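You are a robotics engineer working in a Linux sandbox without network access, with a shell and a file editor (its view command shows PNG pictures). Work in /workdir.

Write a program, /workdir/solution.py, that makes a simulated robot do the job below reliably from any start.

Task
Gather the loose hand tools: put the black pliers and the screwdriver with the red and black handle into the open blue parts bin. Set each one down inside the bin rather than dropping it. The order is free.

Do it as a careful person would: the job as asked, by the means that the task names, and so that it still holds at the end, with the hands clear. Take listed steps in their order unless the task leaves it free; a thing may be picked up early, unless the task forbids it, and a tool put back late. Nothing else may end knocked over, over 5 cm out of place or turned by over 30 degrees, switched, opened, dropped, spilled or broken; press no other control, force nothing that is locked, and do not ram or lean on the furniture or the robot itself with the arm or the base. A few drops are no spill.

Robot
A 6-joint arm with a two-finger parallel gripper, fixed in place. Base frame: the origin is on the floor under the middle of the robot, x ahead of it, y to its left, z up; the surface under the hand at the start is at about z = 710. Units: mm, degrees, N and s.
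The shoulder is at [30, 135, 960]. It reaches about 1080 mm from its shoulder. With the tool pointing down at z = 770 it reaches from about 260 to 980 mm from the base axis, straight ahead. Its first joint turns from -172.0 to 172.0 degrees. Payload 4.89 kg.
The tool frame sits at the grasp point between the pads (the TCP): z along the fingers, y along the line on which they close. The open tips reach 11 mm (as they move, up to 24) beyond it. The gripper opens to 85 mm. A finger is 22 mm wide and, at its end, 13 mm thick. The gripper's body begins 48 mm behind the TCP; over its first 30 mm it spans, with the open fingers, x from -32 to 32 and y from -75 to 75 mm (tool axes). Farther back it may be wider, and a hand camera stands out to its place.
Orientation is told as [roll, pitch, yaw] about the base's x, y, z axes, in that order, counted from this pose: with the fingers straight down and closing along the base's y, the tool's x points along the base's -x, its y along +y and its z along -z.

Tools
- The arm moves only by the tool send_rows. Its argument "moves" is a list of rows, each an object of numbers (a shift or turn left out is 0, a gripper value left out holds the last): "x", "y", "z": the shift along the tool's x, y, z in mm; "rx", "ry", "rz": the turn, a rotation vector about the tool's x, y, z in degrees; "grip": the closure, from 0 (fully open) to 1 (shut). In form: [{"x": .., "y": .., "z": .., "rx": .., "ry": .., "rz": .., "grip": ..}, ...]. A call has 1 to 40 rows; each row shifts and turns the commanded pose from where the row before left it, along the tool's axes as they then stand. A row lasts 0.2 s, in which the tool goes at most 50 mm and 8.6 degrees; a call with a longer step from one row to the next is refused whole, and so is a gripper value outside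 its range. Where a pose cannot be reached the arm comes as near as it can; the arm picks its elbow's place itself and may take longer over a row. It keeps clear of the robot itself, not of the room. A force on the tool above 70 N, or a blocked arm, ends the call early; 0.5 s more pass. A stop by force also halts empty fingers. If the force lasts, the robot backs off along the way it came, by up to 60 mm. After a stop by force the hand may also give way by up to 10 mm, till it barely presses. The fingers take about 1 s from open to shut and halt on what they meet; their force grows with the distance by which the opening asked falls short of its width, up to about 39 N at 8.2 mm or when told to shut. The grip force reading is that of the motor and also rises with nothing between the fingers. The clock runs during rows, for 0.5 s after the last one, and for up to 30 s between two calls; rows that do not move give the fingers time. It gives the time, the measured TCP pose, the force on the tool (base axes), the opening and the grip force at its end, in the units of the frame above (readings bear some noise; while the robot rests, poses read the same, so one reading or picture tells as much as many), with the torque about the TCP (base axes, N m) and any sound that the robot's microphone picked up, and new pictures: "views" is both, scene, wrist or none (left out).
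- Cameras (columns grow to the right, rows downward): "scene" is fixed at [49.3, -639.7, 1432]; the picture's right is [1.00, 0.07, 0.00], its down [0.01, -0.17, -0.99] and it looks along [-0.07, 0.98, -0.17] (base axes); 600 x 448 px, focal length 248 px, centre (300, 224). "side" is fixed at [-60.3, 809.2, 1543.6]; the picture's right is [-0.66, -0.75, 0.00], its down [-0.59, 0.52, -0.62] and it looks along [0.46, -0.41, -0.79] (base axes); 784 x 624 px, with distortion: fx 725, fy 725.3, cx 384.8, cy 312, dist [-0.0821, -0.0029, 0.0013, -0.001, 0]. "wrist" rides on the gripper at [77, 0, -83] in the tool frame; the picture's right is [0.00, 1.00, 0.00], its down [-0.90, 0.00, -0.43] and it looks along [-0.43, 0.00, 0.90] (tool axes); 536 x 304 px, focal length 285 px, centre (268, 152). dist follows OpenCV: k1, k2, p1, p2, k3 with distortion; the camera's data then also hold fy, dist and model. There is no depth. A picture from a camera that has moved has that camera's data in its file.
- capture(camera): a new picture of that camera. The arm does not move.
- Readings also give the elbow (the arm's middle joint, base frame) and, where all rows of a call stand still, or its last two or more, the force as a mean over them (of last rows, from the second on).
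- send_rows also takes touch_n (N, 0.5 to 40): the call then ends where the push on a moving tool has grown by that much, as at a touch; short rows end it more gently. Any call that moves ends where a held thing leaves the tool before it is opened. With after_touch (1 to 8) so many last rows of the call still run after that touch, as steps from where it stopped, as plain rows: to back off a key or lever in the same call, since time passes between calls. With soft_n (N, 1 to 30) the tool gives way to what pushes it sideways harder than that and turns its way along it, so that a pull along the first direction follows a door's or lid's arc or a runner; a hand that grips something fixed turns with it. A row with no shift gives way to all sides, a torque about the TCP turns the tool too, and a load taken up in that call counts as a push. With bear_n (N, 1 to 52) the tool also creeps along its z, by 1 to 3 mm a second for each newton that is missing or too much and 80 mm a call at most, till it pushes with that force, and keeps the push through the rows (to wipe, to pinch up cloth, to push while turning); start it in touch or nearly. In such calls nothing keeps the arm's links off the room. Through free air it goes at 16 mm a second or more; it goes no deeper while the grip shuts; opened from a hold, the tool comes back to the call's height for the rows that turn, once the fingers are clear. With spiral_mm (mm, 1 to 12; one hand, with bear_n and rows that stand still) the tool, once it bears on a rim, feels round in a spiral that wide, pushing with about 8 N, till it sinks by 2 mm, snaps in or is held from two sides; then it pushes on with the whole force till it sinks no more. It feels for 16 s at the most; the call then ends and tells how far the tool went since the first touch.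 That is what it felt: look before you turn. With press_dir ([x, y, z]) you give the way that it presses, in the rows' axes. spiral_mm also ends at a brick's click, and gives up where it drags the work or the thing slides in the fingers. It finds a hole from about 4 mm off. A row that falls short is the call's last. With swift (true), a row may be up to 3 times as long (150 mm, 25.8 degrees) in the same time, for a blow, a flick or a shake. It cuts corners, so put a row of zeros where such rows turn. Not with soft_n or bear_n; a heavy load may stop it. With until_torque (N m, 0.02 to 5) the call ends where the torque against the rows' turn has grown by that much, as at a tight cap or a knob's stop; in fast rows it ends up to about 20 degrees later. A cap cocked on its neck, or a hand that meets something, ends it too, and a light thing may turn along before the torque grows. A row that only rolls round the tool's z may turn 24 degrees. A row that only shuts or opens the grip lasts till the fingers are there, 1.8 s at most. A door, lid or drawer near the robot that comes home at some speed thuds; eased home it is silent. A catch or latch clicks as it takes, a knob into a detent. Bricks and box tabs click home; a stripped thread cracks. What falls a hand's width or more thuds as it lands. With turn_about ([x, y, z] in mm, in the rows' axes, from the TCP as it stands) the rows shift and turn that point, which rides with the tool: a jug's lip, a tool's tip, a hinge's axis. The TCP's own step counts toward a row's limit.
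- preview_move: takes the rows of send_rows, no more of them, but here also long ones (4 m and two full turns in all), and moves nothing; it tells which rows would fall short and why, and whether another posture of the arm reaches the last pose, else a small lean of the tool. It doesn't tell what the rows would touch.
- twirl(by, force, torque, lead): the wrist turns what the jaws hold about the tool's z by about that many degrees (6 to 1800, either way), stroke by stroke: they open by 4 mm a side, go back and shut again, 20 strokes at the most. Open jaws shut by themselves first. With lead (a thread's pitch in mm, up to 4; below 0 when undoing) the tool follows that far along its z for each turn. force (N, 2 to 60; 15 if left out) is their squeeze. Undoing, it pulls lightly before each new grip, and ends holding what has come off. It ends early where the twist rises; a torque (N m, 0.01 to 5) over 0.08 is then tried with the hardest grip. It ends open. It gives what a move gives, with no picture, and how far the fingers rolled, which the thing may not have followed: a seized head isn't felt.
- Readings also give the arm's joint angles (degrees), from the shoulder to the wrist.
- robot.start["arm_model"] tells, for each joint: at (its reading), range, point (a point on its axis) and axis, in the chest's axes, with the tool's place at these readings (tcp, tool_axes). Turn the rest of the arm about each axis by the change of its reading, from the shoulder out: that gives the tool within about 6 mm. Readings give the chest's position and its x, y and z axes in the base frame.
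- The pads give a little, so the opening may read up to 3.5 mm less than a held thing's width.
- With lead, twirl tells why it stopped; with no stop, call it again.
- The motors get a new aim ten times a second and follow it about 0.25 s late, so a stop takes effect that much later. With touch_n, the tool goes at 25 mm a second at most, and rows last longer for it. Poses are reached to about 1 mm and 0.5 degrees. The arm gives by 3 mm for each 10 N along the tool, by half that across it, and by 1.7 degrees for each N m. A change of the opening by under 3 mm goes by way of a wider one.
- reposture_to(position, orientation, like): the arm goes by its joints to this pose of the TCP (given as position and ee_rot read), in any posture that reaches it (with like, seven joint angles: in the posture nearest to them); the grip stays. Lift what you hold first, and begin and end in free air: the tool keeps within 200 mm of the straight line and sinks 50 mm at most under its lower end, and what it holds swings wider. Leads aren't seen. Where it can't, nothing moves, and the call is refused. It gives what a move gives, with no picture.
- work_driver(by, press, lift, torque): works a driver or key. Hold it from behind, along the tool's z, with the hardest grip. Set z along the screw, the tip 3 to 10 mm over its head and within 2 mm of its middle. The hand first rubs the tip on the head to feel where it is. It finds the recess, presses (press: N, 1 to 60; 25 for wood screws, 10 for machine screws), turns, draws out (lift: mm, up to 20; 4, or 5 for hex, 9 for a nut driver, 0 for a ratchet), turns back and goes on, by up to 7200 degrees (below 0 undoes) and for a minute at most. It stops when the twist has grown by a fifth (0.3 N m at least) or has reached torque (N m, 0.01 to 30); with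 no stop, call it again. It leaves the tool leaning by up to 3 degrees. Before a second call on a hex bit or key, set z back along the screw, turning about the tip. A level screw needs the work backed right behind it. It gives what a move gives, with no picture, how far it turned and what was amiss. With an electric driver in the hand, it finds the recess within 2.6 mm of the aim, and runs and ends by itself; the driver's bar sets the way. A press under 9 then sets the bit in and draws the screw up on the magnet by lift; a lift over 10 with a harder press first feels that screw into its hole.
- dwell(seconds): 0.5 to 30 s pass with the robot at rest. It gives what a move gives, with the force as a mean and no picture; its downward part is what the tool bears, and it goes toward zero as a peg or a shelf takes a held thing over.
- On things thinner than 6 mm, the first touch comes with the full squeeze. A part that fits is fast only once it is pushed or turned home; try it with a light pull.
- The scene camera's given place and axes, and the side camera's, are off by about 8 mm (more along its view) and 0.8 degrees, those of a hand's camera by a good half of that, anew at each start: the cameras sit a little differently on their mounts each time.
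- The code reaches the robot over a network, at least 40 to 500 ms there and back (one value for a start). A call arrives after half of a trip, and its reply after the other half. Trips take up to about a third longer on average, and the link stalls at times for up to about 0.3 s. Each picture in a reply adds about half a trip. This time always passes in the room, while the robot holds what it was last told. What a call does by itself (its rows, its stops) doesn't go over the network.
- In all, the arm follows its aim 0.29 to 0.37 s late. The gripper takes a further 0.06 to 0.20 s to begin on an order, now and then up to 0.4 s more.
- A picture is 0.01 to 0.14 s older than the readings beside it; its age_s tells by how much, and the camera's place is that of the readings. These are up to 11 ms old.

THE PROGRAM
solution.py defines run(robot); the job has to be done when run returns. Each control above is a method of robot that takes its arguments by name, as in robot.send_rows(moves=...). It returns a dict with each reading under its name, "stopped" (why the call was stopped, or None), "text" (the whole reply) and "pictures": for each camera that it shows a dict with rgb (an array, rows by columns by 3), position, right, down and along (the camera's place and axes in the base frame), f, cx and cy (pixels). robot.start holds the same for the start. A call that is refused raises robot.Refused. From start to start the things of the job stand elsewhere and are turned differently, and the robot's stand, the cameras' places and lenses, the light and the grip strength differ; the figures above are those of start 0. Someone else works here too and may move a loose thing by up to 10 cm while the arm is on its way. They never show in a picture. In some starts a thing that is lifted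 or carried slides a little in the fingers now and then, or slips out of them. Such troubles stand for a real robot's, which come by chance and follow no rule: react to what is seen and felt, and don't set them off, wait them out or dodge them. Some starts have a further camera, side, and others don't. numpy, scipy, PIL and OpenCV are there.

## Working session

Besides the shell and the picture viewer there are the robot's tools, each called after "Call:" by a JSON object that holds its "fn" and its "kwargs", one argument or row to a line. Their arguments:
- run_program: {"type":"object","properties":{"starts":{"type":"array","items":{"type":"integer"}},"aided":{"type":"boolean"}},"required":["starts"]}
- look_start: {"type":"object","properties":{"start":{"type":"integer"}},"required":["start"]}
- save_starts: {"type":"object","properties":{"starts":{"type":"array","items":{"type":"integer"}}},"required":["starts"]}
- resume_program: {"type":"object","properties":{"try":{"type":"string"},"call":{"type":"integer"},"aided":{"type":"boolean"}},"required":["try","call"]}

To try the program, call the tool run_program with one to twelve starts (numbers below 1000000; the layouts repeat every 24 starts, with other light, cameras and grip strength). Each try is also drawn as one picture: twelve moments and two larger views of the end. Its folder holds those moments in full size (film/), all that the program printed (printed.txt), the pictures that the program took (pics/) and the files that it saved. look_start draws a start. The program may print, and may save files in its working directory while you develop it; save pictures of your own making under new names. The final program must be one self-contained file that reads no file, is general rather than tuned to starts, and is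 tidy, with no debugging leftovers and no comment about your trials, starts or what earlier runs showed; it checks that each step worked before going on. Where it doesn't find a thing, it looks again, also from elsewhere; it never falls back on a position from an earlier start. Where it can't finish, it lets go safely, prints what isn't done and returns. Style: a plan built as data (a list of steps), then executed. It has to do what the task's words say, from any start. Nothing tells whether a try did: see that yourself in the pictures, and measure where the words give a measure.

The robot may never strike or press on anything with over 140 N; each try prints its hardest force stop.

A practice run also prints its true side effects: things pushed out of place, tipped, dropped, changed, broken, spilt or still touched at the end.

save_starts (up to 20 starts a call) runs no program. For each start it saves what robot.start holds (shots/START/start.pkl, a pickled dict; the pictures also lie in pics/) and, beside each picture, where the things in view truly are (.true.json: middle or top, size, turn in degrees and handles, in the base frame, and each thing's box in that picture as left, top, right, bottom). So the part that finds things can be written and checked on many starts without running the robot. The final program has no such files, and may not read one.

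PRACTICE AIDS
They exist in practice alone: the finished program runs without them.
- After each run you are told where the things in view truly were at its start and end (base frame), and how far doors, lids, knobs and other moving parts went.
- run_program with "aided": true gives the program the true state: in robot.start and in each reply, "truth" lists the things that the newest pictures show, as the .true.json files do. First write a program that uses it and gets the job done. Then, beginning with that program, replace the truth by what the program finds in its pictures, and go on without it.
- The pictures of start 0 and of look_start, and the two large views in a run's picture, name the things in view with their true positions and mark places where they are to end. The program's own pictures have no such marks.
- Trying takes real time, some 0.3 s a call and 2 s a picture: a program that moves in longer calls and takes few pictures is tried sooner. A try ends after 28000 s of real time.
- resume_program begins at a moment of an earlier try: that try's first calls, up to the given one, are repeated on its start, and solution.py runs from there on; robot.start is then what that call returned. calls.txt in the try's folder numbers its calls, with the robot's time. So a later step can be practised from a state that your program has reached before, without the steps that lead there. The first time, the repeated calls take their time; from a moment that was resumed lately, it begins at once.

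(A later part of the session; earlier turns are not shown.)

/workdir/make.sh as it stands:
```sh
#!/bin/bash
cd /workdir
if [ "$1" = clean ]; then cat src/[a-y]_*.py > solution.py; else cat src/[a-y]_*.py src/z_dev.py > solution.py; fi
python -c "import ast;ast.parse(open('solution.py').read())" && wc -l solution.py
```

```bash
cd /workdir; cat src/a_geometry.py
```

```text
"""Gather the pliers and the screwdriver into the blue parts bin.

The wrist camera finds the bin, is calibrated on the bin's rim, and then finds
each tool. The tool is taken off the table, measured in the hand, lowered into
the bin until it touches, let go and looked at once more. Units are mm,
degrees and N.
"""
import collections
import functools
import heapq
import itertools
import math
from dataclasses import dataclass, replace

import cv2
import numpy as np
from scipy import fft
from scipy.ndimage import binary_fill_holes, gaussian_filter1d, map_coordinates
from scipy.optimize import least_squares
from scipy.spatial.transform import Rotation


class Setback(Exception):
    """A step did not work; its stage may be tried again."""

    weight = 2  # how much of a stage's patience it uses up


class Slip(Setback):
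    """The held tool has left the fingers."""

    weight = 1


class Missing(Setback):
    """A search of the whole table has not shown a thing."""

    weight = 6


# ---------------------------------------------------------------- geometry

UP = np.array([0.0, 0.0, 1.0])
FINGERS_DOWN = np.diag([-1.0, 1.0, -1.0])


def heading(angle):
    return np.array([math.cos(math.radians(angle)), math.sin(math.radians(angle)), 0.0])


def direction_of(vector):
    return math.degrees(math.atan2(vector[1], vector[0]))


def wrap(angle):
    return (angle + 180) % 360 - 180


def unit(vectors):
    return vectors / np.linalg.norm(vectors, axis=-1, keepdims=True)


def turn(vector):
    return Rotation.from_rotvec(vector, degrees=True).as_matrix()


def attitude(yaw, pitch=0.0, roll=0.0):
    return Rotation.from_euler("xyz", [roll, pitch, yaw], degrees=True).as_matrix()


@dataclass(frozen=True, eq=False)
class Frame:
    """A pose: an origin, and three axes as the columns of a matrix."""

    origin: np.ndarray
    axes: np.ndarray

    def out(self, points):
        return self.origin + points @ self.axes.T

    def into(self, points):
        return (points - self.origin) @ self.axes

    def __mul__(self, other):
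        return Frame(self.out(other.origin), self.axes @ other.axes)

    def inverse(self):
        return Frame(self.into(np.zeros(3)), self.axes.T)

    def shifted(self, shift):
        return Frame(self.origin + shift, self.axes)

    def at_height(self, z):
        return self.shifted((z - self.origin[2]) * UP)

    def nudged(self, change):
        """Shifted by change[:3] and turned by change[3:6], in its own axes."""
        return self * Frame(np.asarray(change[:3], float), turn(change[3:6]))

    def step_to(self, other):
        """The change for which nudged gives the other frame."""
        step = self.inverse() * other
        return np.concatenate([step.origin, Rotation.from_matrix(step.axes).as_rotvec(degrees=True)])

    def is_near(self, other, distance, angle):
        step = self.step_to(other)
        return np.linalg.norm(step[:3]) <= distance and np.linalg.norm(step[3:]) <= angle

    @property
    def yaw(self):
        return direction_of(self.axes[:, 0])


IDENTITY = Frame(np.zeros(3), np.eye(3))


def turn_about(point, axes):
    """The motion that turns things to these axes and leaves the point where it is."""
    return Frame(point - axes @ point, axes)


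# ------------------------------------------------------------ arm and hand

SHOULDER = np.array([60.0, 0.0, 960.0])  # where the first two joint axes meet
UPPER_ARM, FOREARM = 425, 392
WRIST_OFFSET = 134  # of the wrist, sideways from the plane of the arm
WRIST_LINK = 100
HAND_LENGTH = 242
ARM_STRETCH = (230, 807)
NEAREST, FARTHEST = 270, 1000  # how far from the first joint's axis the fingers can work
WRIST_ROLL_LIMIT = 169
MAST, MAST_BERTH = (20, -200), 155  # the elbow stays so far ahead or left of the mast on the robot's right
FULL_GAP = 85
FINGER_THICKNESS = 13
CAMERA_IN_HAND = np.array([77.0, 0.0, -83.0])


def azimuth_of(position):
    return direction_of(position - SHOULDER)


def range_of(position):
    return math.dist(position[:2], SHOULDER[:2])


Posture = collections.namedtuple("Posture", "bearing stretch roll elbow_room")


def posture(hand):
    """The arm's bearing, its stretch, the last joint's angle and the elbow's room for a hand pose."""
    side_axis, fingers = hand.axes[:, 0], hand.axes[:, 2]
    wrist = hand.origin - HAND_LENGTH * fingers - SHOULDER
    radius = max(math.hypot(wrist[0], wrist[1]), WRIST_OFFSET)
    bearing = direction_of(wrist) - math.degrees(math.asin(WRIST_OFFSET / radius))
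    forward, left = heading(bearing), heading(bearing + 90)
    link = unit(np.cross(left, fingers))
    span = wrist - WRIST_OFFSET * left + WRIST_LINK * link
    stretch = np.linalg.norm(span)
    bend = math.acos(min((UPPER_ARM ** 2 + stretch ** 2 - FOREARM ** 2) / (2 * UPPER_ARM * stretch), 1))
    elbow = SHOULDER + UPPER_ARM * math.cos(math.atan2(span[2], span @ forward) + bend) * forward
    roll = math.degrees(math.atan2(-link @ hand.axes[:, 1], link @ side_axis))
    return Posture(bearing, stretch, roll, np.linalg.norm(np.maximum(elbow[:2] - MAST, 0)) - MAST_BERTH)


def can_reach(hand):
    arm = posture(hand)
    return (ARM_STRETCH[0] <= arm.stretch <= ARM_STRETCH[1] and abs(arm.roll) <= WRIST_ROLL_LIMIT
            and arm.elbow_room > 0 and range_of(hand.origin) > NEAREST)


def tip_reach(gap):
    """How far beyond the TCP the fingers end; they swing on parallel links."""
    return math.sqrt(57.5 ** 2 - (gap / 2 - 5.5) ** 2) - 33


def fingertips(gap):
    half = gap / 2 + FINGER_THICKNESS
    return np.array([(x, y, tip_reach(gap)) for x in (-11, 11) for y in (-half, half)])


@functools.cache
def hand_hull(gap):
    """Points round the fingers, the gripper's body and the camera, in tool axes."""
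    sections = [  # z, least x, most x, half width
        (tip_reach(gap), -11, 11, gap / 2 + FINGER_THICKNESS),
        (tip_reach(gap) - 33, -14, 14, gap / 2 + 32),
        (tip_reach(gap) - 52, -14, 14, gap / 2 + 37),
        (-55, -32, 32, 38),
        (-70, -10, 10, 62 + gap / 16),
        (-74, -43, 98, 23),
        (-95, -54, 107, 28),
        (-130, -54, 107, 45),
    ]
    points = []
    for z, back, front, half in sections:
        points += [(x, y, z) for x in np.linspace(back, front, 7) for y in (-half, half)]
        points += [(x, y, z) for x in (back, front) for y in np.linspace(-half, half, 7)[1:-1]]
    return np.array(points)


# --------------------------------------------------------------------- bin
# The bin's frame lies on the table under its middle; x points to its low front.

RIM = np.array([117.1, 74.9, 123.6])  # half length, half width, height
FLOOR = np.array([110.5, 68.0, 4.0])  # inner half length, half width, height
WALL_SLOPE = 4 / 125
FRONT_HEIGHT = 66.5
LEDGE_EDGE, LEDGE_HEIGHT = 104, 112  # a ledge juts out from the back wall


def bin_walls():
    """The floor and the four walls, as quadrilaterals."""
    def corner(along, across, height):
        inset = (RIM[2] - height) * 0.04
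        return along * (RIM[0] - inset), across * (RIM[1] - inset), height

    ring = [(1, 1), (-1, 1), (-1, -1), (1, -1)]
    tops = [RIM[2], RIM[2], RIM[2], FRONT_HEIGHT]
    walls = [[corner(*a, 0), corner(*b, 0), corner(*b, top), corner(*a, top)]
             for a, b, top in zip(ring, ring[1:] + ring[:1], tops)]
    return np.array(walls + [[corner(*a, 0) for a in ring]])


def bin_rim():
    """Points on the walls' upper outer edges, each with its edge's tangent and outward normal."""
    length, width, height = RIM
    edges = [((10 - length, width, height), (length - 10, width, height)),
             ((length - 10, -width, height), (10 - length, -width, height)),
             ((-length, 10 - width, height), (-length, width - 10, height)),
             ((length, width - 14, FRONT_HEIGHT), (length, 14 - width, FRONT_HEIGHT))]
    points = np.concatenate([np.linspace(a, b, 25) for a, b in edges])
    tangents = np.repeat([unit(np.subtract(b, a)) for a, b in edges], 25, axis=0)
    return points, tangents, np.cross(UP, tangents)


BIN_WALLS = bin_walls()
RIM_POINTS, RIM_TANGENTS, RIM_NORMALS = bin_rim()


def over_bin(points, margin=0):
    """Which points, given in the bin's frame, are within its footprint."""
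    return (np.abs(points[..., :2]) < RIM[:2] + margin).all(axis=-1)


def room_inside(points):
    """The least and the most (x, y) shift at which points can come straight down into the bin."""
    along, across, height = points[points[:, 2] < RIM[2] + 8].T
    side = np.where(along < RIM[0] + 15, FLOOR[1] + WALL_SLOPE * height, np.inf)
    end = FLOOR[0] + WALL_SLOPE * height
    back = np.where(height < LEDGE_HEIGHT + 3, LEDGE_EDGE, end)
    front = np.where(height < FRONT_HEIGHT + 8, end, np.inf)
    return (np.array([np.max(-back - along), np.max(-side - across)]),
            np.array([np.min(front - along), np.min(side - across)]))


def clearance_from_bin(points):
    """How far points that come straight down stay from the bin's walls, all inside or all outside."""
    least, most = room_inside(points)
    low = points[points[:, 2] < RIM[2] + 12]
    outside = (np.abs(low[:, :2]) - RIM[:2]).max(axis=1).min()
    return max(outside, min(-least.max(), most.min()))


def shift_off_walls(points):
    """The level shift after which points can go straight up without catching on the bin."""
    if over_bin(points.mean(axis=0)):
        least, most = room_inside(points)
        margin = np.minimum((most - least) / 2, 4)
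        return np.append(np.clip(0, least + margin, most - margin), 0)
    beyond = np.abs(points[:, :2]) - RIM[:2]
    nearest = beyond.max(axis=1).argmin()
    axis = beyond[nearest].argmax()
    return max(12 - beyond[nearest, axis], 0) * np.sign(points[nearest, axis]) * np.eye(3)[axis]


# ------------------------------------------------------------------- tools
# A tool's frame lies in the middle of its axis; x points to its working end.

@dataclass(frozen=True)
class Grip:
    """A way to hold a tool."""

    point: tuple  # x, y in the tool's frame
    skew: float  # of the hand against the tool; at 0 the camera is over the handle's end
    width: float
    opening: float  # of the fingers as they come down
    cost: float


@dataclass(frozen=True)
class Limb:
    """A rod of round section, given by (x, y, radius) from end to end."""

    sections: list
    rounding: float  # the radius of the edge at its ends
    side: int = 0  # limbs of the sides 1 and -1 swing apart about the tool's pivot


class Tool:
    """A tool's shape, kept as points from which its outline is drawn for any view."""

    def __init__(self, name, axis_height, tip_clearance, stoutest, limbs, grips, red=(), shiny=(), pivot=0.0,
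                 spreads=(0,)):
        self.name, self.axis_height, self.tip_clearance = name, axis_height, tip_clearance
        self.stoutest, self.pivot = np.array([stoutest, 0, 0]), np.array([pivot, 0, 0])
        self.grips, self.spreads = grips, spreads
        rows = []
        for limb in limbs:
            sections = np.array(limb.sections, float)
            first, last = sections[[0, -1], 0]
            along = np.linspace(first + limb.rounding, last - limb.rounding, int((last - first) / 3))
            across, radius = (np.interp(along, sections[:, 0], sections[:, k]) for k in (1, 2))
            course, taper = np.arctan(np.gradient(across, along)), np.arctan(-np.gradient(radius, along))
            ball = np.minimum(radius, np.minimum(along - first, last - along))
            for k, section in enumerate(zip(along, across, radius, ball, course)):
                angles = [taper[k], np.pi - taper[k]]
                if k in (0, len(along) - 1):
                    angles += list(np.radians([20, 40, 60, 80, 100, 120, 140, 160]) * (1 if k else -1))
                rows += [(*section, limb.rounding, limb.side, angle, angle == taper[k]) for angle in angles]
        along, across, self.radii, ball, self.course, self.rounding, self.side, self.angle, once = np.array(rows).T
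        self.centres = np.column_stack([along, across, np.zeros_like(along)])
        self.once = once > 0  # a section has several outline points; this marks one of them
        self.ball_radii = ball[self.once]
        self.is_red = np.array([any(a <= x <= b for a, b in red) for x in along[self.once]])
        self.is_shiny = np.array([any(a <= x <= b for a, b in shiny) for x in along])

    def spread_by(self, spread):
        """The section's centre and the limb's tangent for each outline point."""
        swing = -self.side * math.radians(spread) / 2
        x, y, z = (self.centres - self.pivot).T
        cos, sin = np.cos(swing), np.sin(swing)
        centres = self.pivot + np.column_stack([cos * x - sin * y, sin * x + cos * y, z])
        return centres, np.column_stack([np.cos(self.course + swing), np.sin(self.course + swing), z])


@dataclass(frozen=True, eq=False)
class ToolPose:
    """Where a tool is, in some frame, and how far it is spread."""

    tool: Tool
    frame: Frame
    spread: float = 0.0

    def through(self, frame):
        return replace(self, frame=frame * self.frame)

    @property
    def leans(self):
        return abs(self.frame.axes[2, 0]) > math.sin(math.radians(6))

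    def balls(self):
        """The centres and radii of balls that fill the tool."""
        return self.frame.out(self.tool.spread_by(self.spread)[0][self.tool.once]), self.tool.ball_radii

    def centre(self):
        """The middle of the tool's bulk."""
        centres, radii = self.balls()
        return np.average(centres, axis=0, weights=radii ** 2)

    def outline(self, eye):
        """Points on the outline as seen from eye, and their outward normals."""
        tool = self.tool
        centres, tangents = tool.spread_by(self.spread)
        rays, tangents = self.frame.out(centres) - eye, tangents @ self.frame.axes.T
        sideways = unit(np.cross(tangents, rays))
        outward = np.cos(tool.angle)[:, None] * sideways + np.sin(tool.angle)[:, None] * np.cross(unit(rays), sideways)
        radial = unit(outward - (outward * tangents).sum(axis=1, keepdims=True) * tangents)
        reach = tool.rounding[:, None] * outward + (tool.radii - tool.rounding)[:, None] * radial
        perspective = 1 + 0.5 * tool.radii ** 2 / (rays ** 2).sum(axis=1)
        return eye + rays + perspective[:, None] * reach, outward

    def hull(self):
        centres, radii = self.balls()
        extents = np.column_stack([radii, radii, np.minimum(radii, self.tool.axis_height)])
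        return np.concatenate([centres + extents * way for way in (*np.eye(3), *-np.eye(3))])


PLIERS_HANDLE = [(-86, 15.9, 4.9), (-70, 17.6, 6.1), (-55, 19.1, 6.7), (-40, 19.4, 6.7), (-25, 18.6, 6.6),
                 (-10, 17.0, 6.3), (5, 14.4, 6.4), (25, 9.2, 7.4)]
PLIERS = Tool(
    "pliers", axis_height=7, tip_clearance=1.3, stoutest=35, pivot=44.3, spreads=(0, 9, 18, 27),
    limbs=[Limb(PLIERS_HANDLE, 1.5, 1), Limb([(x, -y, radius) for x, y, radius in PLIERS_HANDLE], 1.5, -1),
           Limb([(31, 0, 10.0), (44, 0, 12.9), (56, 0, 12.3), (68, 0, 9.7), (86, 0, 4.3)], 3)],
    grips=[Grip((-14, 17.4), -6, 13, 20, 0), Grip((-14, -17.4), 6, 13, 20, 0),
           Grip((-14, 17.4), 174, 13, 20, 1), Grip((-14, -17.4), -174, 13, 20, 1),
           Grip((-4, 0), 0, 47, 58, 3), Grip((-4, 0), 180, 47, 58, 4)])
SCREWDRIVER = Tool(
    "screwdriver", axis_height=15.5, tip_clearance=3.5, stoutest=-58, red=[(-102, -86), (-20, 1)], shiny=[(1, 87)],
    limbs=[Limb([(-101.2, 0, 15.6), (-86, 0, 16.5), (-70, 0, 16.4), (-50, 0, 16.1), (-35, 0, 14.4), (-23, 0, 11.8),
                 (-14, 0, 12.3), (0.8, 0, 12.0)], 7),
           Limb([(2, 0, 3.0), (102, 0, 3.0)], 2.5)],
    grips=[Grip((-48, 0), 180, 32, 48, 0), Grip((-48, 0), 0, 32, 48, 4),
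           Grip((-32, 0), 180, 29, 46, 5), Grip((-64, 0), 180, 33, 48, 6),
           Grip((-32, 0), 0, 29, 46, 8), Grip((-64, 0), 0, 33, 48, 9)])


def lies_in_bin(pose):
    """Whether a tool, given in the bin's frame, lies low down between the walls."""
    centres, _ = pose.balls()
    return bool(over_bin(centres).all() and centres[:, 2].max() < FRONT_HEIGHT)
```

```bash
cd /workdir; cat src/b_vision.py
```

```text
# ------------------------------------------------------------------ vision

BLUE = 0.18  # blueness from which a pixel counts as part of the bin
EDGE_BLEED = 0.3  # pixels by which a bright ground eats into a dark thing
CELL = 3.0  # size of a cell in the plan view in which tools are sought
TEMPLATE = 40  # half the size of a tool's template, in cells
FROM_AFAR = (4, 4, 0.2, 0.1, 0.1, 4, 4)  # expected errors of a lying tool's pose, for fit_tool
FROM_CLOSE_BY = (4, 4, 1.5, 0.3, 0.7, 4, 4)
IN_THE_HAND = (4, 1.5, 2, 1, 5, 2, 2)
LEANING = (10, 6, 3, 3, 3, 5, 5)


class View:
    """One wrist picture, with the colour measures that the finders use."""

    def __init__(self, picture, mount, hand, gap):
        red, green, blue = cv2.split(cv2.GaussianBlur(picture["rgb"].astype(np.float32), (0, 0), 0.8) + 4)
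        self.blueness = (blue - red) / (blue + red)
        self.redness = (red - green) / (red + green) - np.maximum(green - blue, 0) / (green + blue)
        self.brightness = green
        self.dark_tools = blue * green / red  # black and red are darker than table and bin in this one
        self.focal = picture["f"]
        self.centre = np.array([picture["cx"], picture["cy"]]) - 0.5
        self.reported = Frame(np.array(picture["position"], float),
                              np.column_stack([picture[axis] for axis in ("right", "down", "along")]))
        self.camera = self.reported * mount
        self.hand = hand
        self.open = np.ones(red.shape, np.uint8)  # where the hand does not hide the scene
        finger = [(x, gap / 2 + y, z) for x in (-14, 14) for y, z in
                  ((-2, tip_reach(gap) + 2), (15, tip_reach(gap) + 2), (-2, -45), (34, -38))]
        for side in (1, -1):
            self.hide(hand.out(np.array(finger) * (1, side, 1)))

    def project(self, points, camera=None):
        seen = (camera or self.camera).into(points)
        pixels = self.centre + self.focal * seen[..., :2] / np.maximum(seen[..., 2:], 1)
        return np.clip(pixels, -5000, 5000)

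    def point_at(self, pixel, z):
        ray = self.camera.axes @ np.append((np.asarray(pixel) - self.centre) / self.focal, 1)
        return self.camera.origin + ray * (z - self.camera.origin[2]) / min(ray[2], -0.3)

    def hide(self, points):
        cv2.fillConvexPoly(self.open, cv2.convexHull(self.project(points).astype(np.int32)), 0)

    def hide_tool(self, pose):
        for centre, radius in zip(*pose.balls()):
            self.hide(centre + (radius + 4) * unit(np.array(list(itertools.product((-1, 0.01, 1), repeat=3)))))

    def sample(self, image, pixels):
        return map_coordinates(image, [pixels[..., 1], pixels[..., 0]], order=1, output=np.float32)

    def shows(self, pixels):
        return self.sample(self.open, pixels) > 0.99

    def find_edges(self, pixels, normals, reach, tint):
        """Seeks a step within reach pixels along each normal: to a brighter colour, or to a bluer one
        (tint 1) or a less blue one (tint -1). Gives the steps' pixels and whether each is a clear one.
        """
        offsets = np.linspace(-1, 1, 41) * np.maximum(reach, 3)[:, None]
        probes = pixels[:, None] + offsets[..., None] * normals[:, None]
        profiles = [self.sample(self.brightness, probes), 100 * tint * self.sample(self.blueness, probes)]
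        rise = np.maximum(gaussian_filter1d(profiles, 1.5, order=1, mode="nearest"), 0).sum(axis=0)
        rise[cv2.erode(self.shows(probes).astype(np.uint8), np.ones((1, 9), np.uint8)) == 0] = 0
        rows, best = np.arange(len(pixels)), np.clip(rise.argmax(axis=1), 1, 39)
        before, peak, after = (rise[rows, best + k] for k in (-1, 0, 1))
        fraction = np.clip((after - before) / np.maximum(4 * peak - 2 * before - 2 * after, 1e-6), -1, 1)
        edges = probes[rows, best] + fraction[:, None] * (probes[:, 1] - probes[:, 0])
        inner, outer = edges - 2.5 * normals, edges + 2.5 * normals
        brighter = self.sample(self.brightness, outer) > 1.3 * self.sample(self.brightness, inner)
        tinted = tint * (self.sample(self.blueness, outer) - self.sample(self.blueness, inner)) > 0.1
        clear = (brighter | tinted) & self.shows(inner) & self.shows(outer)
        return edges + EDGE_BLEED * brighter[:, None] * normals, clear


def fit_outline(outline, sight, spread, reaches):
    """Adjusts parameters, from zero, until an outline lies on the edges in the pictures.

    outline(x) gives the outline's pixels. sight(x, reach) gives their normals,
    the edges found near them, which of those are clear, which points are in
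    view, and the pixels per mm. spread tells how far each parameter is
    expected to go. Gives the parameters and the share of the outline in view
    that lies on an edge.
    """
    x = np.zeros(len(spread))
    for reach in reaches:
        normals, edges, clear, shown, scale = sight(x, reach)
        used = clear & shown
        tolerance = np.maximum(0.15 * reach * scale, 0.4)[used]

        def misfit(trial):
            error = ((outline(trial) - edges) * normals).sum(axis=1)[used] / tolerance
            return np.concatenate([np.sign(error) * np.sqrt(np.log1p(error ** 2)), trial / spread])

        x = least_squares(misfit, x, x_scale=spread, max_nfev=12).x
    error = np.abs(((outline(x) - edges) * normals).sum(axis=1))
    return x, (used & (error < np.maximum(1.2 * scale, 1.2))).sum() / max(shown.sum(), 20)


def bin_overlap(views, slack=1):
    """A function that tells how well a bin at some frame covers the views' blue, from 0 to 1.

    So many cells of 4 by 4 pixels as slack tells count as covered in any case.
    """
    masks = []
    for view in views:
        blueness, shown = view.blueness[2::4, 2::4], view.open[2::4, 2::4] > 0
        sheen = (np.percentile(np.minimum(blueness, BLUE), 30) + BLUE) / 2  # the least blueness of a glossy wall
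        masks.append((view, shown, blueness > BLUE, binary_fill_holes((blueness > sheen) | ~shown)))

    def overlap(frame):
        both = either = slack
        for view, shown, blue, bluish in masks:
            drawn = np.zeros(blue.shape, np.uint8)
            for wall in (view.project(frame.out(BIN_WALLS)) - 2) / 4:
                cv2.fillConvexPoly(drawn, np.round(wall * 8).astype(np.int32), 1, shift=3)
            both += np.count_nonzero(drawn & bluish & shown)
            either += np.count_nonzero((drawn | blue) & shown)
        return both / either

    return overlap


def spot_bin(views, table):
    """The bin's rough frame, from the largest blue patch in the first view, or None."""
    view = views[0]
    blue = ((view.blueness > BLUE) & (view.open > 0)).astype(np.uint8)
    count, _, stats, middles = cv2.connectedComponentsWithStats(blue)
    if count < 2:
        return None
    largest = 1 + stats[1:, cv2.CC_STAT_AREA].argmax()
    middle = view.point_at(middles[largest], table + RIM[2] / 2)
    if stats[largest, cv2.CC_STAT_AREA] * (view.camera.into(middle)[2] / view.focal) ** 2 < 90 ** 2:
        return None
    overlap, results = bin_overlap(views), []
    for yaw in range(0, 360, 45):
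        frame, stride = Frame(middle, attitude(yaw)).at_height(table), 32
        score = overlap(frame)
        while stride >= 2:
            trials = [frame.nudged(sign * stride * way) for sign in (1, -1)
                      for way in np.diag([1, 1, 0, 0, 0, 0.5])[[0, 1, 5]]]
            scores = [overlap(trial) for trial in trials]
            if max(scores) > score:
                score, frame = max(scores), trials[int(np.argmax(scores))]
            else:
                stride /= 2
        results.append((score, frame))
    score, frame = max(results, key=lambda result: result[0])
    return frame if score > 0.55 else None


def fit_bin(views, guess, mount, calibrate=False):
    """Fits the rim. Gives the bin's frame, the camera's mounting error and the rim's support.

    Only with calibrate may the mounting error and the table's height change.
    """
    spread = np.array([10, 10, 4] + [15, 3, 3, 3, 0.4, 0.4, 0.4] * calibrate, float)

    def unpack(x):
        x = np.append(x, np.zeros(10 - len(x)))
        return guess.nudged([x[0], x[1], x[3], 0, 0, x[2]]), mount.nudged(x[4:])

    def outline(x, shift=0):
        frame, error = unpack(x)
        return np.concatenate([view.project(frame.out(RIM_POINTS + shift), view.reported * error) for view in views])

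    def sight(x, reach):
        frame, pixels = unpack(x)[0], outline(x)
        along = outline(x, RIM_TANGENTS) - pixels
        scale = np.linalg.norm(along, axis=1) + 1e-9
        normals = along[:, ::-1] * (1, -1) / scale[:, None]
        found = []
        for view, part in zip(views, np.split(np.arange(len(pixels)), len(views))):
            edges, clear = view.find_edges(pixels[part], normals[part], reach * scale[part], -1)
            clear &= view.sample(view.blueness, edges - 2.5 * normals[part]) > BLUE
            from_inside = ((RIM_POINTS - frame.into(view.camera.origin)) * RIM_NORMALS).sum(axis=1) > 5
            found.append((edges, clear, from_inside & view.shows(pixels[part])))
        return (normals, *map(np.concatenate, zip(*found)), scale)

    x, support = fit_outline(outline, sight, spread, (16, 8, 4, 2.5))
    return (*unpack(x), support)


def plan_view(view, z, bin_frame):
    """The picture as seen from straight above on the level z: what stands out, what is red, and cell (0, 0).

    On the table a tool stands out by being dark, in the bin by not being blue.
    """
    rows, columns = view.open.shape
    corners = np.array([view.point_at((x, y), z) for x in (0, columns) for y in (0, rows)])
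    low = np.maximum(corners.min(axis=0), view.camera.origin - 750)
    high = np.minimum(corners.max(axis=0), view.camera.origin + 750)
    x, y = np.meshgrid(np.arange(low[0], high[0], CELL), np.arange(low[1], high[1], CELL))
    cells = np.stack([x, y, np.full_like(x, z)], axis=-1)
    pixels = view.project(cells)
    shown = view.shows(pixels)
    light, blueness = view.sample(view.dark_tools, pixels), view.sample(view.blueness, pixels)
    around = cv2.morphologyEx(light, cv2.MORPH_CLOSE, cv2.getStructuringElement(cv2.MORPH_ELLIPSE, (15, 15)))
    salience = (around - light) / (0.6 * around + 10)
    inside = over_bin(bin_frame.into(cells)) & shown
    if inside.any():
        salience[inside] = 1.7 - 2 * blueness[inside] / max(np.percentile(blueness[inside], 60), BLUE)
    redness = (view.sample(view.redness, pixels) - 0.06) / 0.15
    return np.clip(salience, 0, 1) * shown, np.clip(redness, 0, 1) * shown, np.array([low[0], low[1], z])


def draw_discs(centres, radii, half_size=(TEMPLATE, TEMPLATE)):
    """A plan of discs, in cells, with the origin in its middle."""
    image = np.zeros((2 * half_size[1] + 1, 2 * half_size[0] + 1), np.uint8)
    for (x, y), radius in zip((centres[:, :2] / CELL + half_size) * 8, radii / CELL * 8):
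        cv2.circle(image, (round(x), round(y)), round(radius), 1, -1, shift=3)
    return image.astype(np.float32)


@functools.cache
def tool_templates(tool):
    """For each turn and spread of a tool: its pose, and the kernels that match the layers of a plan view."""
    def contrast(part, rest):
        return (part / part.sum() - rest / rest.sum())[::-1, ::-1]

    templates = []
    for spread, yaw in itertools.product(tool.spreads, range(0, 360, 5)):
        pose = ToolPose(tool, Frame(np.zeros(3), attitude(yaw)), spread)
        (centres, radii), red = pose.balls(), tool.is_red
        ring = draw_discs(centres, radii + 9) - draw_discs(centres, radii + 2.5)
        kernels = [contrast(draw_discs(centres, np.maximum(radii - 2, 2.5)), ring)]
        if red.any():
            painted = draw_discs(centres[red], radii[red] * 0.55)
            kernels.append(contrast(painted, np.maximum(draw_discs(centres[~red], radii[~red] * 0.4) - painted, ring)))
        templates.append((pose, kernels))
    return templates


def spot_tool(view, tool, bin_frame):
    """The likeliest few poses of a tool that lies on the table or in the bin, with scores from 0 to 1."""
    *layers, corner = plan_view(view, bin_frame.origin[2] + tool.axis_height, bin_frame)
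    size = [fft.next_fast_len(length + 2 * TEMPLATE, real=True) for length in layers[0].shape]
    spectra = [fft.rfft2(layer, size) for layer in layers]
    matches = []
    for pose, kernels in tool_templates(tool):
        answers = [fft.irfft2(spectrum * fft.rfft2(kernel, size), size) for spectrum, kernel in zip(spectra, kernels)]
        _, peak, _, (column, row) = cv2.minMaxLoc(np.prod(np.maximum(answers, 0), axis=0))
        place = corner + CELL * np.array([column - TEMPLATE, row - TEMPLATE, 0])
        place += FLOOR[2] * UP * over_bin(bin_frame.into(place))
        matches.append((pose.through(IDENTITY.shifted(place)), peak ** (1 / len(kernels))))
    distinct = []
    for pose, score in sorted(matches, key=lambda match: -match[1]):
        if not any(pose.frame.is_near(other.frame, 60, 60) for other, _ in distinct):
            distinct.append((pose, score))
    return distinct[:3]


def fit_tool(views, guess, spread, about=np.zeros(3), reaches=(7, 4, 2.5, 2)):
    """Fits a tool's outline. Gives its pose and the outline's support.

    spread holds the expected errors of the shift, of the turn about the given
    point of the tool, and of the hinge.
    """
    tool, pivoted = guess.tool, guess.frame * IDENTITY.shifted(about)

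    def unpack(x):
        return ToolPose(tool, pivoted.nudged(x) * IDENTITY.shifted(-about), guess.spread + x[6])

    def outline(x):
        return np.concatenate([view.project(unpack(x).outline(view.camera.origin)[0]) for view in views])

    def sight_in(view, pose, reach):
        eye = view.camera.origin
        points, outward = pose.outline(eye)
        pixels = view.project(points)
        normals = view.project(points + outward) - pixels
        scale = np.linalg.norm(normals, axis=1) + 1e-9
        normals /= scale[:, None]
        centres, radii = pose.balls()
        passing = np.linalg.norm(np.cross(unit(points - eye)[:, None], centres - eye), axis=2)
        shown = (passing > radii - 0.7).all(axis=1) & view.shows(pixels) & ~tool.is_shiny
        return (normals, *view.find_edges(pixels, normals, reach * scale, 1), shown, scale)

    def sight(x, reach):
        return map(np.concatenate, zip(*(sight_in(view, unpack(x), reach) for view in views)))

    x, support = fit_outline(outline, sight, np.array(spread, float), reaches)
    return unpack(x), support


def fit_leaning(views, level):
    """Fits a tool that looks like the level one in the first view, but has one end propped up on something."""
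    ray, fits = views[0].camera.origin - level.frame.origin, []
    for pitch in (12, -12, 24, -24, 36, -36):
        guess = replace(level, frame=level.frame.nudged([0, 0, 0, 0, pitch, 0]))
        lift = level.hull()[:, 2].min() - guess.hull()[:, 2].min()
        guess = guess.through(IDENTITY.shifted(ray * lift / ray[2]))
        fits.append(fit_tool(views, guess, LEANING, reaches=(16, 10, 6, 4, 2.5, 2)))
    return max(fits, key=lambda fit: fit[1])
```

```bash
cd /workdir; cat src/c_planning.py; cat src/z_dev.py; ls runs | tail -20
```

```text
# ---------------------------------------------------------------- planning

SAFE_HEIGHT = 300  # of the TCP over the table, on the way between places
CARRY_HEIGHT = 178  # of the TCP over the table, at which a held tool clears the rim
RELEASE = 7  # by how much the fingers open to let go
WALL_MARGIN = np.array([6.0, 4.5])  # wanted room to the bin's end and side walls
SIGHT_TILT = 17  # of the line from the camera to what it looks at, against the fingers


def within_reach(hand):
    """The hand pose, moved toward the robot or away from it as far as the arm asks."""
    outward = heading(azimuth_of(hand.origin))
    for shift in sorted(range(-300, 150, 5), key=abs):
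        arm = posture(hand.shifted(shift * outward))
        if arm.stretch <= ARM_STRETCH[1] and arm.elbow_room > 0:
            return hand.shifted(shift * outward)
    return hand


def vantage(target, distance, twists, lowest, tilt=0):
    """A hand pose that shows the target from above, or None if the arm reaches none.

    The hand is turned against the arm by one of the twists. The line of sight
    is tilted as asked, and beyond that only as far as the arm's reach needs.
    """
    azimuth = azimuth_of(target)
    for swing, twist in itertools.product(sorted(range(-20, 50, 5), key=abs), twists):
        sight = turn(-swing * heading(azimuth + 90)) @ attitude(azimuth + twist, -tilt)
        axes, back = sight @ attitude(0, SIGHT_TILT) @ FINGERS_DOWN, sight @ UP
        hand = Frame(target + distance * back - axes @ CAMERA_IN_HAND, axes)
        level = min(hand.origin[2], hand.out(hand_hull(FULL_GAP))[:, 2].min() + tip_reach(0))
        hand = hand.shifted(back * max(lowest - level, 0) / back[2])
        if can_reach(hand):
            return hand
    return None


def way_between(start, goal, stride):
    """Poses from start to goal, on an arc round the robot, that keep the last joint in its range."""
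    def coordinates(hand):
        offset, fingers = hand.origin - SHOULDER, hand.axes[:, 2]
        lean = np.degrees(np.cross(-UP, fingers) / np.sinc(math.acos(min(-fingers[2], 1)) / np.pi))
        yaw = direction_of(-turn(-lean) @ hand.axes[:, 0])
        return np.array([math.hypot(*offset[:2]), direction_of(offset), offset[2], yaw, *lean[:2]])

    first = coordinates(start)
    change = coordinates(goal) - first
    bearing_change, _, roll_change, _ = np.subtract(posture(goal), posture(start))
    change[3] = bearing_change - roll_change + wrap(change[3] - bearing_change + roll_change)
    length = math.hypot(change[0], (first[0] + max(change[0], 0)) * math.radians(change[1]), change[2])
    count = max(math.ceil(length / stride), math.ceil((abs(change[3]) + math.hypot(*change[4:])) / 8), 1)
    return [Frame(SHOULDER + radius * heading(azimuth) + z * UP, turn([*lean, 0]) @ attitude(yaw) @ FINGERS_DOWN)
            for radius, azimuth, z, yaw, *lean in np.linspace(first, first + change, count + 1)[1:]]


def hand_on(tool, grip, pitch=0, roll=0):
    """The hand's pose in the frame of a lying tool, with the shut fingertips just above the table."""
    axes = attitude(grip.skew, pitch, roll) @ FINGERS_DOWN
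    lowest = (fingertips(grip.width) @ axes.T)[:, 2].min()
    depth = (tool.tip_clearance - tool.axis_height - lowest) / axes[2, 2]
    return Frame(np.append(grip.point, 0) + depth * axes[:, 2], axes)


def clutter_under(view, hand, gap):
    """The share of the ground under and just round the open fingers that looks unlike the ground near by."""
    pads = np.array([(x, side * (gap / 2 + y), 0) for x in range(-16, 17, 4) for y in range(1, 20, 3)
                     for side in (1, -1)])
    surround = np.array([(x, y, 0) for x in range(-60, 61, 8) for y in range(-60, 61, 8)])
    level = Frame(hand.out(tip_reach(gap) * UP), attitude(hand.yaw))
    under, around = (view.project(level.out(points)) for points in (pads, surround))
    darker = view.sample(view.brightness, under) < 0.5 * np.median(view.sample(view.brightness, around))
    tinted = np.abs(view.sample(view.blueness, under) - np.median(view.sample(view.blueness, around))) > 0.13
    return np.mean((darker | tinted) & view.shows(under))


@dataclass(frozen=True, eq=False)
class Grasp:
    """A way to take a lying tool."""

    grip: Grip
    hand: Frame  # in the tool's frame
    held: ToolPose  # in tool axes, once the fingers have shut and turned the tool into line
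    cost: float


def grasps(pose, penalties):
    """All ways to set the fingers round a lying tool, the plainest first."""
    tool, found = pose.tool, []
    for listed, pitch, roll in itertools.product(tool.grips, range(-30, 31, 5), range(-30, 31, 5)):
        lever = listed.width + FINGER_THICKNESS - min(tool.axis_height, listed.width / 2)
        if tool.tip_clearance + lever * math.sin(math.radians(abs(roll))) > tool.axis_height - 2:
            continue
        side = np.sign(listed.point[1])
        straddles = side == 0
        spread = 0 if straddles or pose.spread < 3 else pose.spread  # a grip round both handles shuts them
        hand = turn_about(tool.pivot, attitude(-side * spread / 2)) * hand_on(tool, listed, pitch, roll)
        held = ToolPose(tool, hand.inverse(), spread)
        openings = {listed.opening, listed.width + RELEASE}
        for twist, opening in itertools.product((0, 12, -12, 24, -24) if straddles else (0,), openings):
            wider = straddles * 0.8 * max(pose.spread, 0) + 0.6 * abs(twist)
            grip = replace(listed, opening=min(opening + wider, FULL_GAP))
            cost = (grip.cost + penalties[grip.point] + 0.15 * abs(pitch) + 0.4 * abs(roll) + 0.5 * abs(twist)
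                    + 3 * spread + 0.5 * (listed.opening - opening))
            found.append(Grasp(grip, turn_about(np.append(grip.point, 0), attitude(twist)) * hand, held, cost))
    return sorted(found, key=lambda grasp: grasp.cost)


def best_grasp(pose, view, bin_frame, penalties):
    """The best way to take a lying tool from which it can be set down in the bin, or None."""
    @functools.cache
    def leads_into_bin(held, gap):
        return any(placements(held, gap, bin_frame))

    view.hide_tool(pose)
    best = None
    for grasp in grasps(pose, penalties):
        if best is not None and grasp.cost >= best.cost:
            break
        hand, opening = pose.frame * grasp.hand, grasp.grip.opening
        clearance = clearance_from_bin(bin_frame.into(hand.out(hand_hull(opening))))
        if clearance > 1.5 and can_reach(hand) and can_reach(hand.at_height(bin_frame.origin[2] + CARRY_HEIGHT)):
            cost = grasp.cost + 40 * clutter_under(view, hand, opening) + 30 / clearance
            if (best is None or cost < best.cost) and leads_into_bin(grasp.held, grasp.grip.width):
                best = replace(grasp, cost=cost)
    return best


def best_stroke(pose, bin_frame, obstacle):
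    """A stroke of the shut fingertips that rolls a tool away from an obstacle, given by its direction, or else
    off a wall of the bin. Gives their first pose and their shift, or None.
    """
    def room(points):
        return clearance_from_bin(bin_frame.into(np.atleast_2d(points)))

    centre, across = pose.frame.out(pose.tool.stoutest), heading(pose.frame.yaw + 90)
    if obstacle is None and room(centre) > 42:
        return None
    way = max((across, -across), key=lambda side: room(centre + 10 * side) if obstacle is None else -side @ obstacle)
    for length, lead, lean, yaw in itertools.product((34, 24), (7, 3), range(0, 26, 5), (180, 0, 150, -150, 30, -30)):
        tilt = turn(lean * np.cross(UP, way))
        start = Frame(centre + tilt @ ((pose.tool.axis_height + tip_reach(0)) * UP - lead * way),
                      tilt @ attitude(direction_of(way) + yaw) @ FINGERS_DOWN)
        end = start.shifted(length * way)
        if all(can_reach(hand) and room(hand.out(hand_hull(0))) > 2.5 for hand in (start, end)):
            return start, length * way
    return None


@dataclass(frozen=True, eq=False)
class Placement:
    """A way to set a held tool down: the hand at first touch and the tool, in the bin's frame."""

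    hand: Frame
    pose: ToolPose
    gap: float
    cost: float


def floor_taken(pose, hand=None, gap=0):
    """The cells of the bin's floor that a tool covers, and the fingers if given."""
    centres, radii = pose.balls()
    if hand is not None:
        tips = [(x, side * (gap + RELEASE + FINGER_THICKNESS) / 2, tip_reach(gap)) for x in (-6, 6) for side in (1, -1)]
        centres, radii = np.concatenate([centres, hand.out(np.array(tips))]), np.append(radii, [7] * 4)
    return draw_discs(centres, radii + 1, (38, 24)).ravel()


def placements(held, gap, bin_frame):
    """The ways to set down a tool that is held as given, in tool axes."""
    hull = hand_hull(gap + RELEASE)
    entry_level = bin_frame.origin[2] + CARRY_HEIGHT
    for end, skew, pitch, roll in itertools.product((0, 180), range(-20, 21, 5), range(-14, 15, 7), range(-15, 16, 5)):
        pose = replace(held, frame=Frame(np.zeros(3), attitude(end + skew, pitch, roll)))
        hand, body = pose.frame * held.frame.inverse(), pose.hull()
        height = FLOOR[2] - min(body[:, 2].min(), hand.out(fingertips(gap))[:, 2].min())
        outline = np.concatenate([body + (0, 4, 0), body - (0, 4, 0), hand.out(hull)])
        least, most = room_inside(outline + height * UP)
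        margin = np.minimum((most - least) / 2, WALL_MARGIN)
        if margin.min() < 1:
            continue
        fall = max(height + pose.centre()[2] - FLOOR[2] - held.tool.axis_height, 0)
        cost = fall + 0.1 * (abs(pitch) + abs(roll)) + 3 * (WALL_MARGIN - margin).sum()
        spots = (np.unique(np.linspace(low, high, 3).round()) for low, high in zip(least + margin, most - margin))
        for x, y in itertools.product(*spots):
            shift = IDENTITY.shifted(np.array([x, y, height]))
            goal = bin_frame * shift * hand
            if can_reach(goal) and can_reach(goal.at_height(entry_level)):
                yield Placement(shift * hand, pose.through(shift), gap, cost)


def best_placement(options, hand, stowed, later):
    """The option that keeps clear of the stowed tools and leaves room for the next one, or None.

    later holds the next tool's placements for each way in which it may come to be held.
    """
    def cheapest(choices):
        return heapq.nsmallest(1200, choices, key=lambda choice: choice.cost)

    def with_fingers(choices):
        return np.array([floor_taken(choice.pose, choice.hand, choice.gap) for choice in choices])

    options = cheapest(options)
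    if not options:
        return None
    crowding = CELL ** 2 / 40
    costs = np.array([option.cost + 0.01 * np.linalg.norm(hand.step_to(option.hand)[3:]) for option in options])
    for pose in stowed:
        costs += crowding * with_fingers(options) @ floor_taken(pose)
    taken = np.array([floor_taken(option.pose) for option in options])
    for choices in filter(None, map(cheapest, later)):
        shared = taken @ with_fingers(choices).T
        costs += (crowding * shared + [choice.cost for choice in choices]).min(axis=1) / len(later)
    return options[int(costs.argmin())]




# ---- development logging (not part of the final program)
import pickle as _pk, time as _tm, traceback as _tb
_LOG=[]; _run=run; _TR=[]
def _note(*a):
    _TR.append(' '.join(str(x) for x in a))
def _f(fr): return f"{np.round(fr.origin,1).tolist()} {np.round(Rotation.from_matrix(fr.axes).as_euler('xyz',degrees=True),1).tolist()}"
class _Proxy:
    def __init__(s,r): s._r=r; s.start=r.start; s.Refused=r.Refused; _LOG.append(('start',dict(r.start))); s.c=Frame(np.array(r.start['position'],float),FINGERS_DOWN)
    def send_rows(s,**k):
        import sys
        names=[]; f=sys._getframe(1)
        while f and f.f_code.co_name!='carry_out':
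            n=f.f_code.co_name
            if n not in('send','move','_w','<listcomp>','run'): names.append(n)
            f=f.f_back
        L=s._r.send_rows(**k); tag='/'.join(names[::-1]); L2=dict(L); _LOG.append((tag,L2))
        for w in k['moves']: s.c=s.c.nudged([w.get(q,0) for q in ('x','y','z','rx','ry','rz')])
        h=Frame(np.array(L['position'],float),attitude(*L['ee_rot'][::-1])@FINGERS_DOWN)
        if L['stopped']: s.c=Frame(np.array([*s.c.origin[:2],h.origin[2]]),s.c.axes) if 'as was asked' in L['stopped'] else h
        L2['err']=(h.origin-s.c.origin,s.c.step_to(h)[3:])
        _note(len(_LOG)-1,tag,L['clock'],'err',np.round(L2['err'][0],1).tolist(),L['position'],L['ee_rot'],'F',L['contact_force'],'Tq',L['ft_torque'],'gap',L['finger_gap'],L['finger_force'],'j',L['joint angles'][-1],'PIC' if L.get('pictures') else '',(L['stopped'] or '')[:60], L.get('sound',''))
        return L
def _wrap(name,fmt):
    g=globals(); fn=g[name]
    def _w(*a,**k):
        t=_tm.process_time(); r=fn(*a,**k); _note('     ',name,fmt(r,a),f'({_tm.process_time()-t:.1f}s)'); _LOG[-1][1].setdefault('dbg',[]).append((name,fmt(r,a))); return r
    g[name]=_w
_wrap('spot_bin',lambda r,a:r and _f(r))
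_wrap('fit_bin',lambda r,a:f"{_f(r[0])} mount {_f(r[1])} sup {r[2]:.2f} ov {bin_overlap(a[0])(r[0]):.2f}")
_wrap('spot_tool',lambda r,a:a[1].name+' '.join(f" {np.round(p.frame.origin[:2]).tolist()} {p.frame.yaw:.0f} sp {p.spread} sc {c:.2f};" for p,c in r))
_wrap('fit_tool',lambda r,a:f"{r[0].tool.name} {_f(r[0].frame)} sp {r[0].spread:.1f} sup {r[1]:.2f} inhand {_f(Frame(np.zeros(3),FINGERS_DOWN)*a[0][-1].hand.inverse()*r[0].frame)}")
_wrap('best_grasp',lambda r,a:r and f"{r.grip.point} sk {r.grip.skew} op {r.grip.opening:.0f} {_f(r.hand*Frame(np.zeros(3),FINGERS_DOWN))} cost {r.cost:.1f}")
_wrap('best_stroke',lambda r,a:r and f"{_f(r[0]*Frame(np.zeros(3),FINGERS_DOWN))} {np.round(r[1],1).tolist()}")
_wrap('best_placement',lambda r,a:r and f"tool {_f(r.pose.frame)} hand {_f(r.hand*Frame(np.zeros(3),FINGERS_DOWN))} cost {r.cost:.1f}")
_Job=Job; _JOBS=[]
class Job(_Job):
    def __init__(s,r): super().__init__(r); _JOBS.append(s)
    def recover(s): _note('RECOVER',_tb.format_exc().strip().splitlines()[-1]); super().recover()
def run(robot):
    try: _run(_Proxy(robot))
    except Exception: print(_tb.format_exc()); _note(_tb.format_exc())
    finally:
        j=_JOBS[-1]; _LOG[0][1]['mount']=(j.mount.origin,j.mount.axes); _LOG[0][1]['table']=j.table
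        _pk.dump(_LOG,open('log.pkl','wb')); open('trace.txt','w').write('\n'.join(_TR)+'\n')
030_start110
030_start111
031_start100
031_start106
031_start108
031_start110
031_start111
031_start86
032_start112
032_start113
032_start114
032_start115
032_start116
032_start117
032_start118
032_start119
032_start120
032_start121
032_start122
032_start123
```

```bash
cd /workdir; ls runs/032_start112; for d in runs/0{2[0-9],3[0-9]}_*; do [ -f $d/trace.txt ] && awk -v d=$d '/best_grasp/{c=$(NF-1); line=$0; pend=1} /RECOVER/{if(pend&&c+0>14){print d, c, "->", substr($0,1,110)}; pend=0} /set_down/{if(pend&&c+0>14){print d,c,"-> reached set_down"}; pend=0} /best_stroke/{if(pend){print d,c,"stroke",substr($0,1,60)}}' $d/trace.txt; done
```

```text
calls.txt
film
film.png
log.pkl
pics
printed.txt
solution.py
trace.txt
runs/020_start86 18.6 -> reached set_down
runs/020_start87 16.7 -> RECOVER <run_path>.Setback: it is no longer where it was seen
runs/020_start87 16.5 -> RECOVER <run_path>.Setback: it is no longer where it was seen
runs/020_start87 18.6 -> RECOVER <run_path>.Setback: it is no longer where it was seen
runs/020_start87 11.9 stroke       best_stroke [147.8, 502.7, 765.6] [0.0, 0.0, 15.9] [-2
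runs/020_start87 7.4 stroke       best_stroke [141.6, 501.0, 765.6] [0.0, 0.0, 17.4] [-2
runs/020_start87 None stroke       best_stroke [256.4, 677.2, 765.5] [0.0, -20.0, 95.2] [
runs/020_start87 None stroke       best_stroke [256.8, 674.7, 766.0] [0.0, -15.0, 96.4] [
runs/020_start87 None stroke       best_stroke [257.5, 675.4, 765.5] [0.0, -20.0, 96.4] [
runs/020_start87 48.9 -> RECOVER <run_path>.Setback: the fingers did not close on it
runs/020_start87 29.3 stroke       best_stroke [251.0, 677.0, 766.0] [-7.6, -13.0, 115.1]
runs/020_start87 29.4 -> reached set_down
runs/020_start87 36.5 -> RECOVER <run_path>.Setback: the fingers did not come down beside it
runs/020_start87 42.4 -> reached set_down
runs/020_start91 None stroke       best_stroke None (0.0s)
runs/020_start91 None stroke       best_stroke None (0.0s)
runs/020_start91 None stroke       best_stroke None (0.0s)
runs/020_start91 None stroke       best_stroke None (0.0s)
runs/020_start91 None stroke       best_stroke None (0.0s)
runs/020_start91 None stroke       best_stroke None (0.0s)
runs/020_start91 None stroke       best_stroke None (0.0s)
runs/020_start91 None stroke       best_stroke None (0.0s)
runs/020_start91 None stroke       best_stroke None (0.0s)
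runs/020_start91 None stroke       best_stroke None (0.0s)
runs/020_start91 None stroke       best_stroke None (0.0s)
runs/020_start91 None stroke       best_stroke None (0.0s)
runs/020_start91 None stroke       best_stroke [282.2, 445.8, 765.1] [0.0, -20.0, 65.5] [
runs/020_start91 None stroke       best_stroke [280.8, 443.8, 765.6] [-0.0, -15.0, 66.2] 
runs/020_start91 None stroke       best_stroke [281.1, 445.1, 765.1] [0.0, -20.0, 65.8] [
runs/020_start91 56.7 -> RECOVER <run_path>.Slip: it slipped out of the fingers
runs/020_start91 21.2 -> reached set_down
runs/020_start91 27.7 -> reached set_down
runs/022_start86 None stroke       best_stroke [251.8, 596.4, 765.0] [0.0, -20.0, 64.7] [
runs/022_start86 None stroke       best_stroke [250.4, 594.1, 765.4] [0.0, -15.0, 64.9] [
runs/022_start86 16.5 -> reached set_down
runs/022_start87 9.1 stroke       best_stroke [174.7, 533.9, 765.5] [0.0, 0.0, 71.4] [10
runs/022_start87 11.6 stroke       best_stroke [174.4, 527.4, 765.5] [0.0, 0.0, -104.1] [
runs/022_start87 None stroke       best_stroke [252.8, 675.4, 765.9] [0.0, -15.0, 98.4] [
runs/022_start87 17.2 -> reached set_down
runs/022_start87 18.1 -> RECOVER <run_path>.Slip: it slipped out of the fingers
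runs/022_start87 26.8 -> RECOVER <run_path>.Slip: it slipped out of the fingers
runs/022_start87 27.2 -> reached set_down
runs/022_start91 31.4 -> RECOVER <run_path>.Setback: something is in the hand's way
runs/022_start91 29.8 stroke       best_stroke None (0.0s)
runs/022_start91 29.8 -> RECOVER <run_path>.Setback: something is in the hand's way
runs/022_start91 37.8 stroke       best_stroke None (0.0s)
runs/022_start91 37.8 -> RECOVER <run_path>.Setback: something is in the hand's way
runs/022_start91 37.9 -> RECOVER <run_path>.Setback: it is no longer where it was seen
runs/022_start91 16.6 -> reached set_down
runs/022_start91 None stroke       best_stroke [279.9, 446.1, 764.8] [0.0, -20.0, 64.8] [
runs/022_start91 56.2 -> RECOVER <run_path>.Slip: it slipped out of the fingers
runs/022_start91 22.1 -> reached set_down
runs/022_start91 38.7 -> reached set_down
runs/022_start92 30.3 -> RECOVER <run_path>.Setback: something is in the hand's way
runs/022_start92 39.1 -> RECOVER <run_path>.Setback: something is in the hand's way
runs/022_start92 44.5 stroke       best_stroke None (0.0s)
runs/022_start92 44.5 -> RECOVER <run_path>.Setback: it is no longer where it was seen
runs/022_start92 43.8 stroke       best_stroke None (0.0s)
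runs/022_start92 43.8 -> RECOVER <run_path>.Setback: it is no longer where it was seen
runs/022_start92 45.0 stroke       best_stroke None (0.0s)
runs/022_start92 45.0 -> RECOVER <run_path>.Setback: it is no longer where it was seen
runs/022_start92 None stroke       best_stroke [163.1, 648.4, 765.0] [0.0, -20.0, 65.5] [
runs/022_start92 50.7 -> RECOVER <run_path>.Slip: it slipped out of the fingers
runs/022_start92 22.7 -> reached set_down
runs/022_start92 14.2 -> reached set_down
runs/023_start86 None stroke       best_stroke [251.3, 594.7, 764.9] [0.0, -20.0, 61.9] [
runs/023_start86 51.0 -> RECOVER <run_path>.Setback: the fingers did not close on it
runs/023_start86 None stroke       best_stroke [249.0, 597.1, 763.5] [-10.3, -17.2, 84.3]
runs/023_start86 None stroke       best_stroke [247.9, 596.9, 764.1] [-13.1, -21.5, 84.2]
runs/023_start86 33.0 -> reached set_down
runs/023_start86 19.9 -> reached set_down
runs/023_start91 15.2 -> reached set_down
runs/023_start91 None stroke       best_stroke [280.4, 446.9, 765.0] [0.0, -20.0, 66.7] [
runs/023_start91 None stroke       best_stroke [279.0, 444.9, 765.5] [0.0, -15.0, 67.4] [
runs/023_start91 16.1 -> reached set_down
runs/023_start91 31.9 -> reached set_down
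runs/023_start92 14.6 -> reached set_down
runs/023_start92 None stroke       best_stroke [160.6, 648.3, 765.2] [0.0, -20.0, 65.1] [
runs/023_start92 21.7 -> reached set_down
runs/023_start93 5.4 stroke       best_stroke [138.8, 496.3, 764.2] [0.0, 0.0, 73.3] [9.
runs/023_start93 5.1 stroke       best_stroke [139.1, 494.9, 764.3] [0.0, 0.0, -102.2] [
runs/023_start93 None stroke       best_stroke [210.6, 718.8, 756.6] [0.0, -20.0, 46.0] [
runs/023_start93 14.8 -> reached set_down
runs/023_start93 35.2 -> reached set_down
runs/030_start106 None stroke       best_stroke None (0.0s)
runs/030_start106 None stroke       best_stroke None (0.0s)
runs/030_start106 None stroke       best_stroke None (0.0s)
runs/030_start106 None stroke       best_stroke None (0.0s)
runs/030_start106 None stroke       best_stroke None (0.0s)
runs/030_start106 None stroke       best_stroke None (0.0s)
runs/030_start106 None stroke       best_stroke None (0.0s)
runs/030_start106 None stroke       best_stroke None (0.0s)
runs/030_start110 14.4 -> reached set_down
runs/031_start106 31.0 -> reached set_down
runs/032_start112 38.6 -> RECOVER <run_path>.Setback: the fingers did not close on it
runs/032_start112 17.8 stroke       best_stroke [252.4, 630.8, 758.1] [-7.6, -13.0, 70.8] 
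runs/032_start112 18.0 -> RECOVER <run_path>.Slip: it slipped out of the fingers
runs/032_start117 26.4 -> RECOVER <run_path>.Slip: it slipped out of the fingers
```

```bash
cd /workdir; ./make.sh clean; awk 'length>120' solution.py | wc -l; grep -n "open(\|pickle\|truth\|imwrite" solution.py; python -m pyflakes solution.py 2>&1 | head; cp solution.py clean_1730.py
```

```text
1380 solution.py
0
python3.13: No module named pyflakes
```

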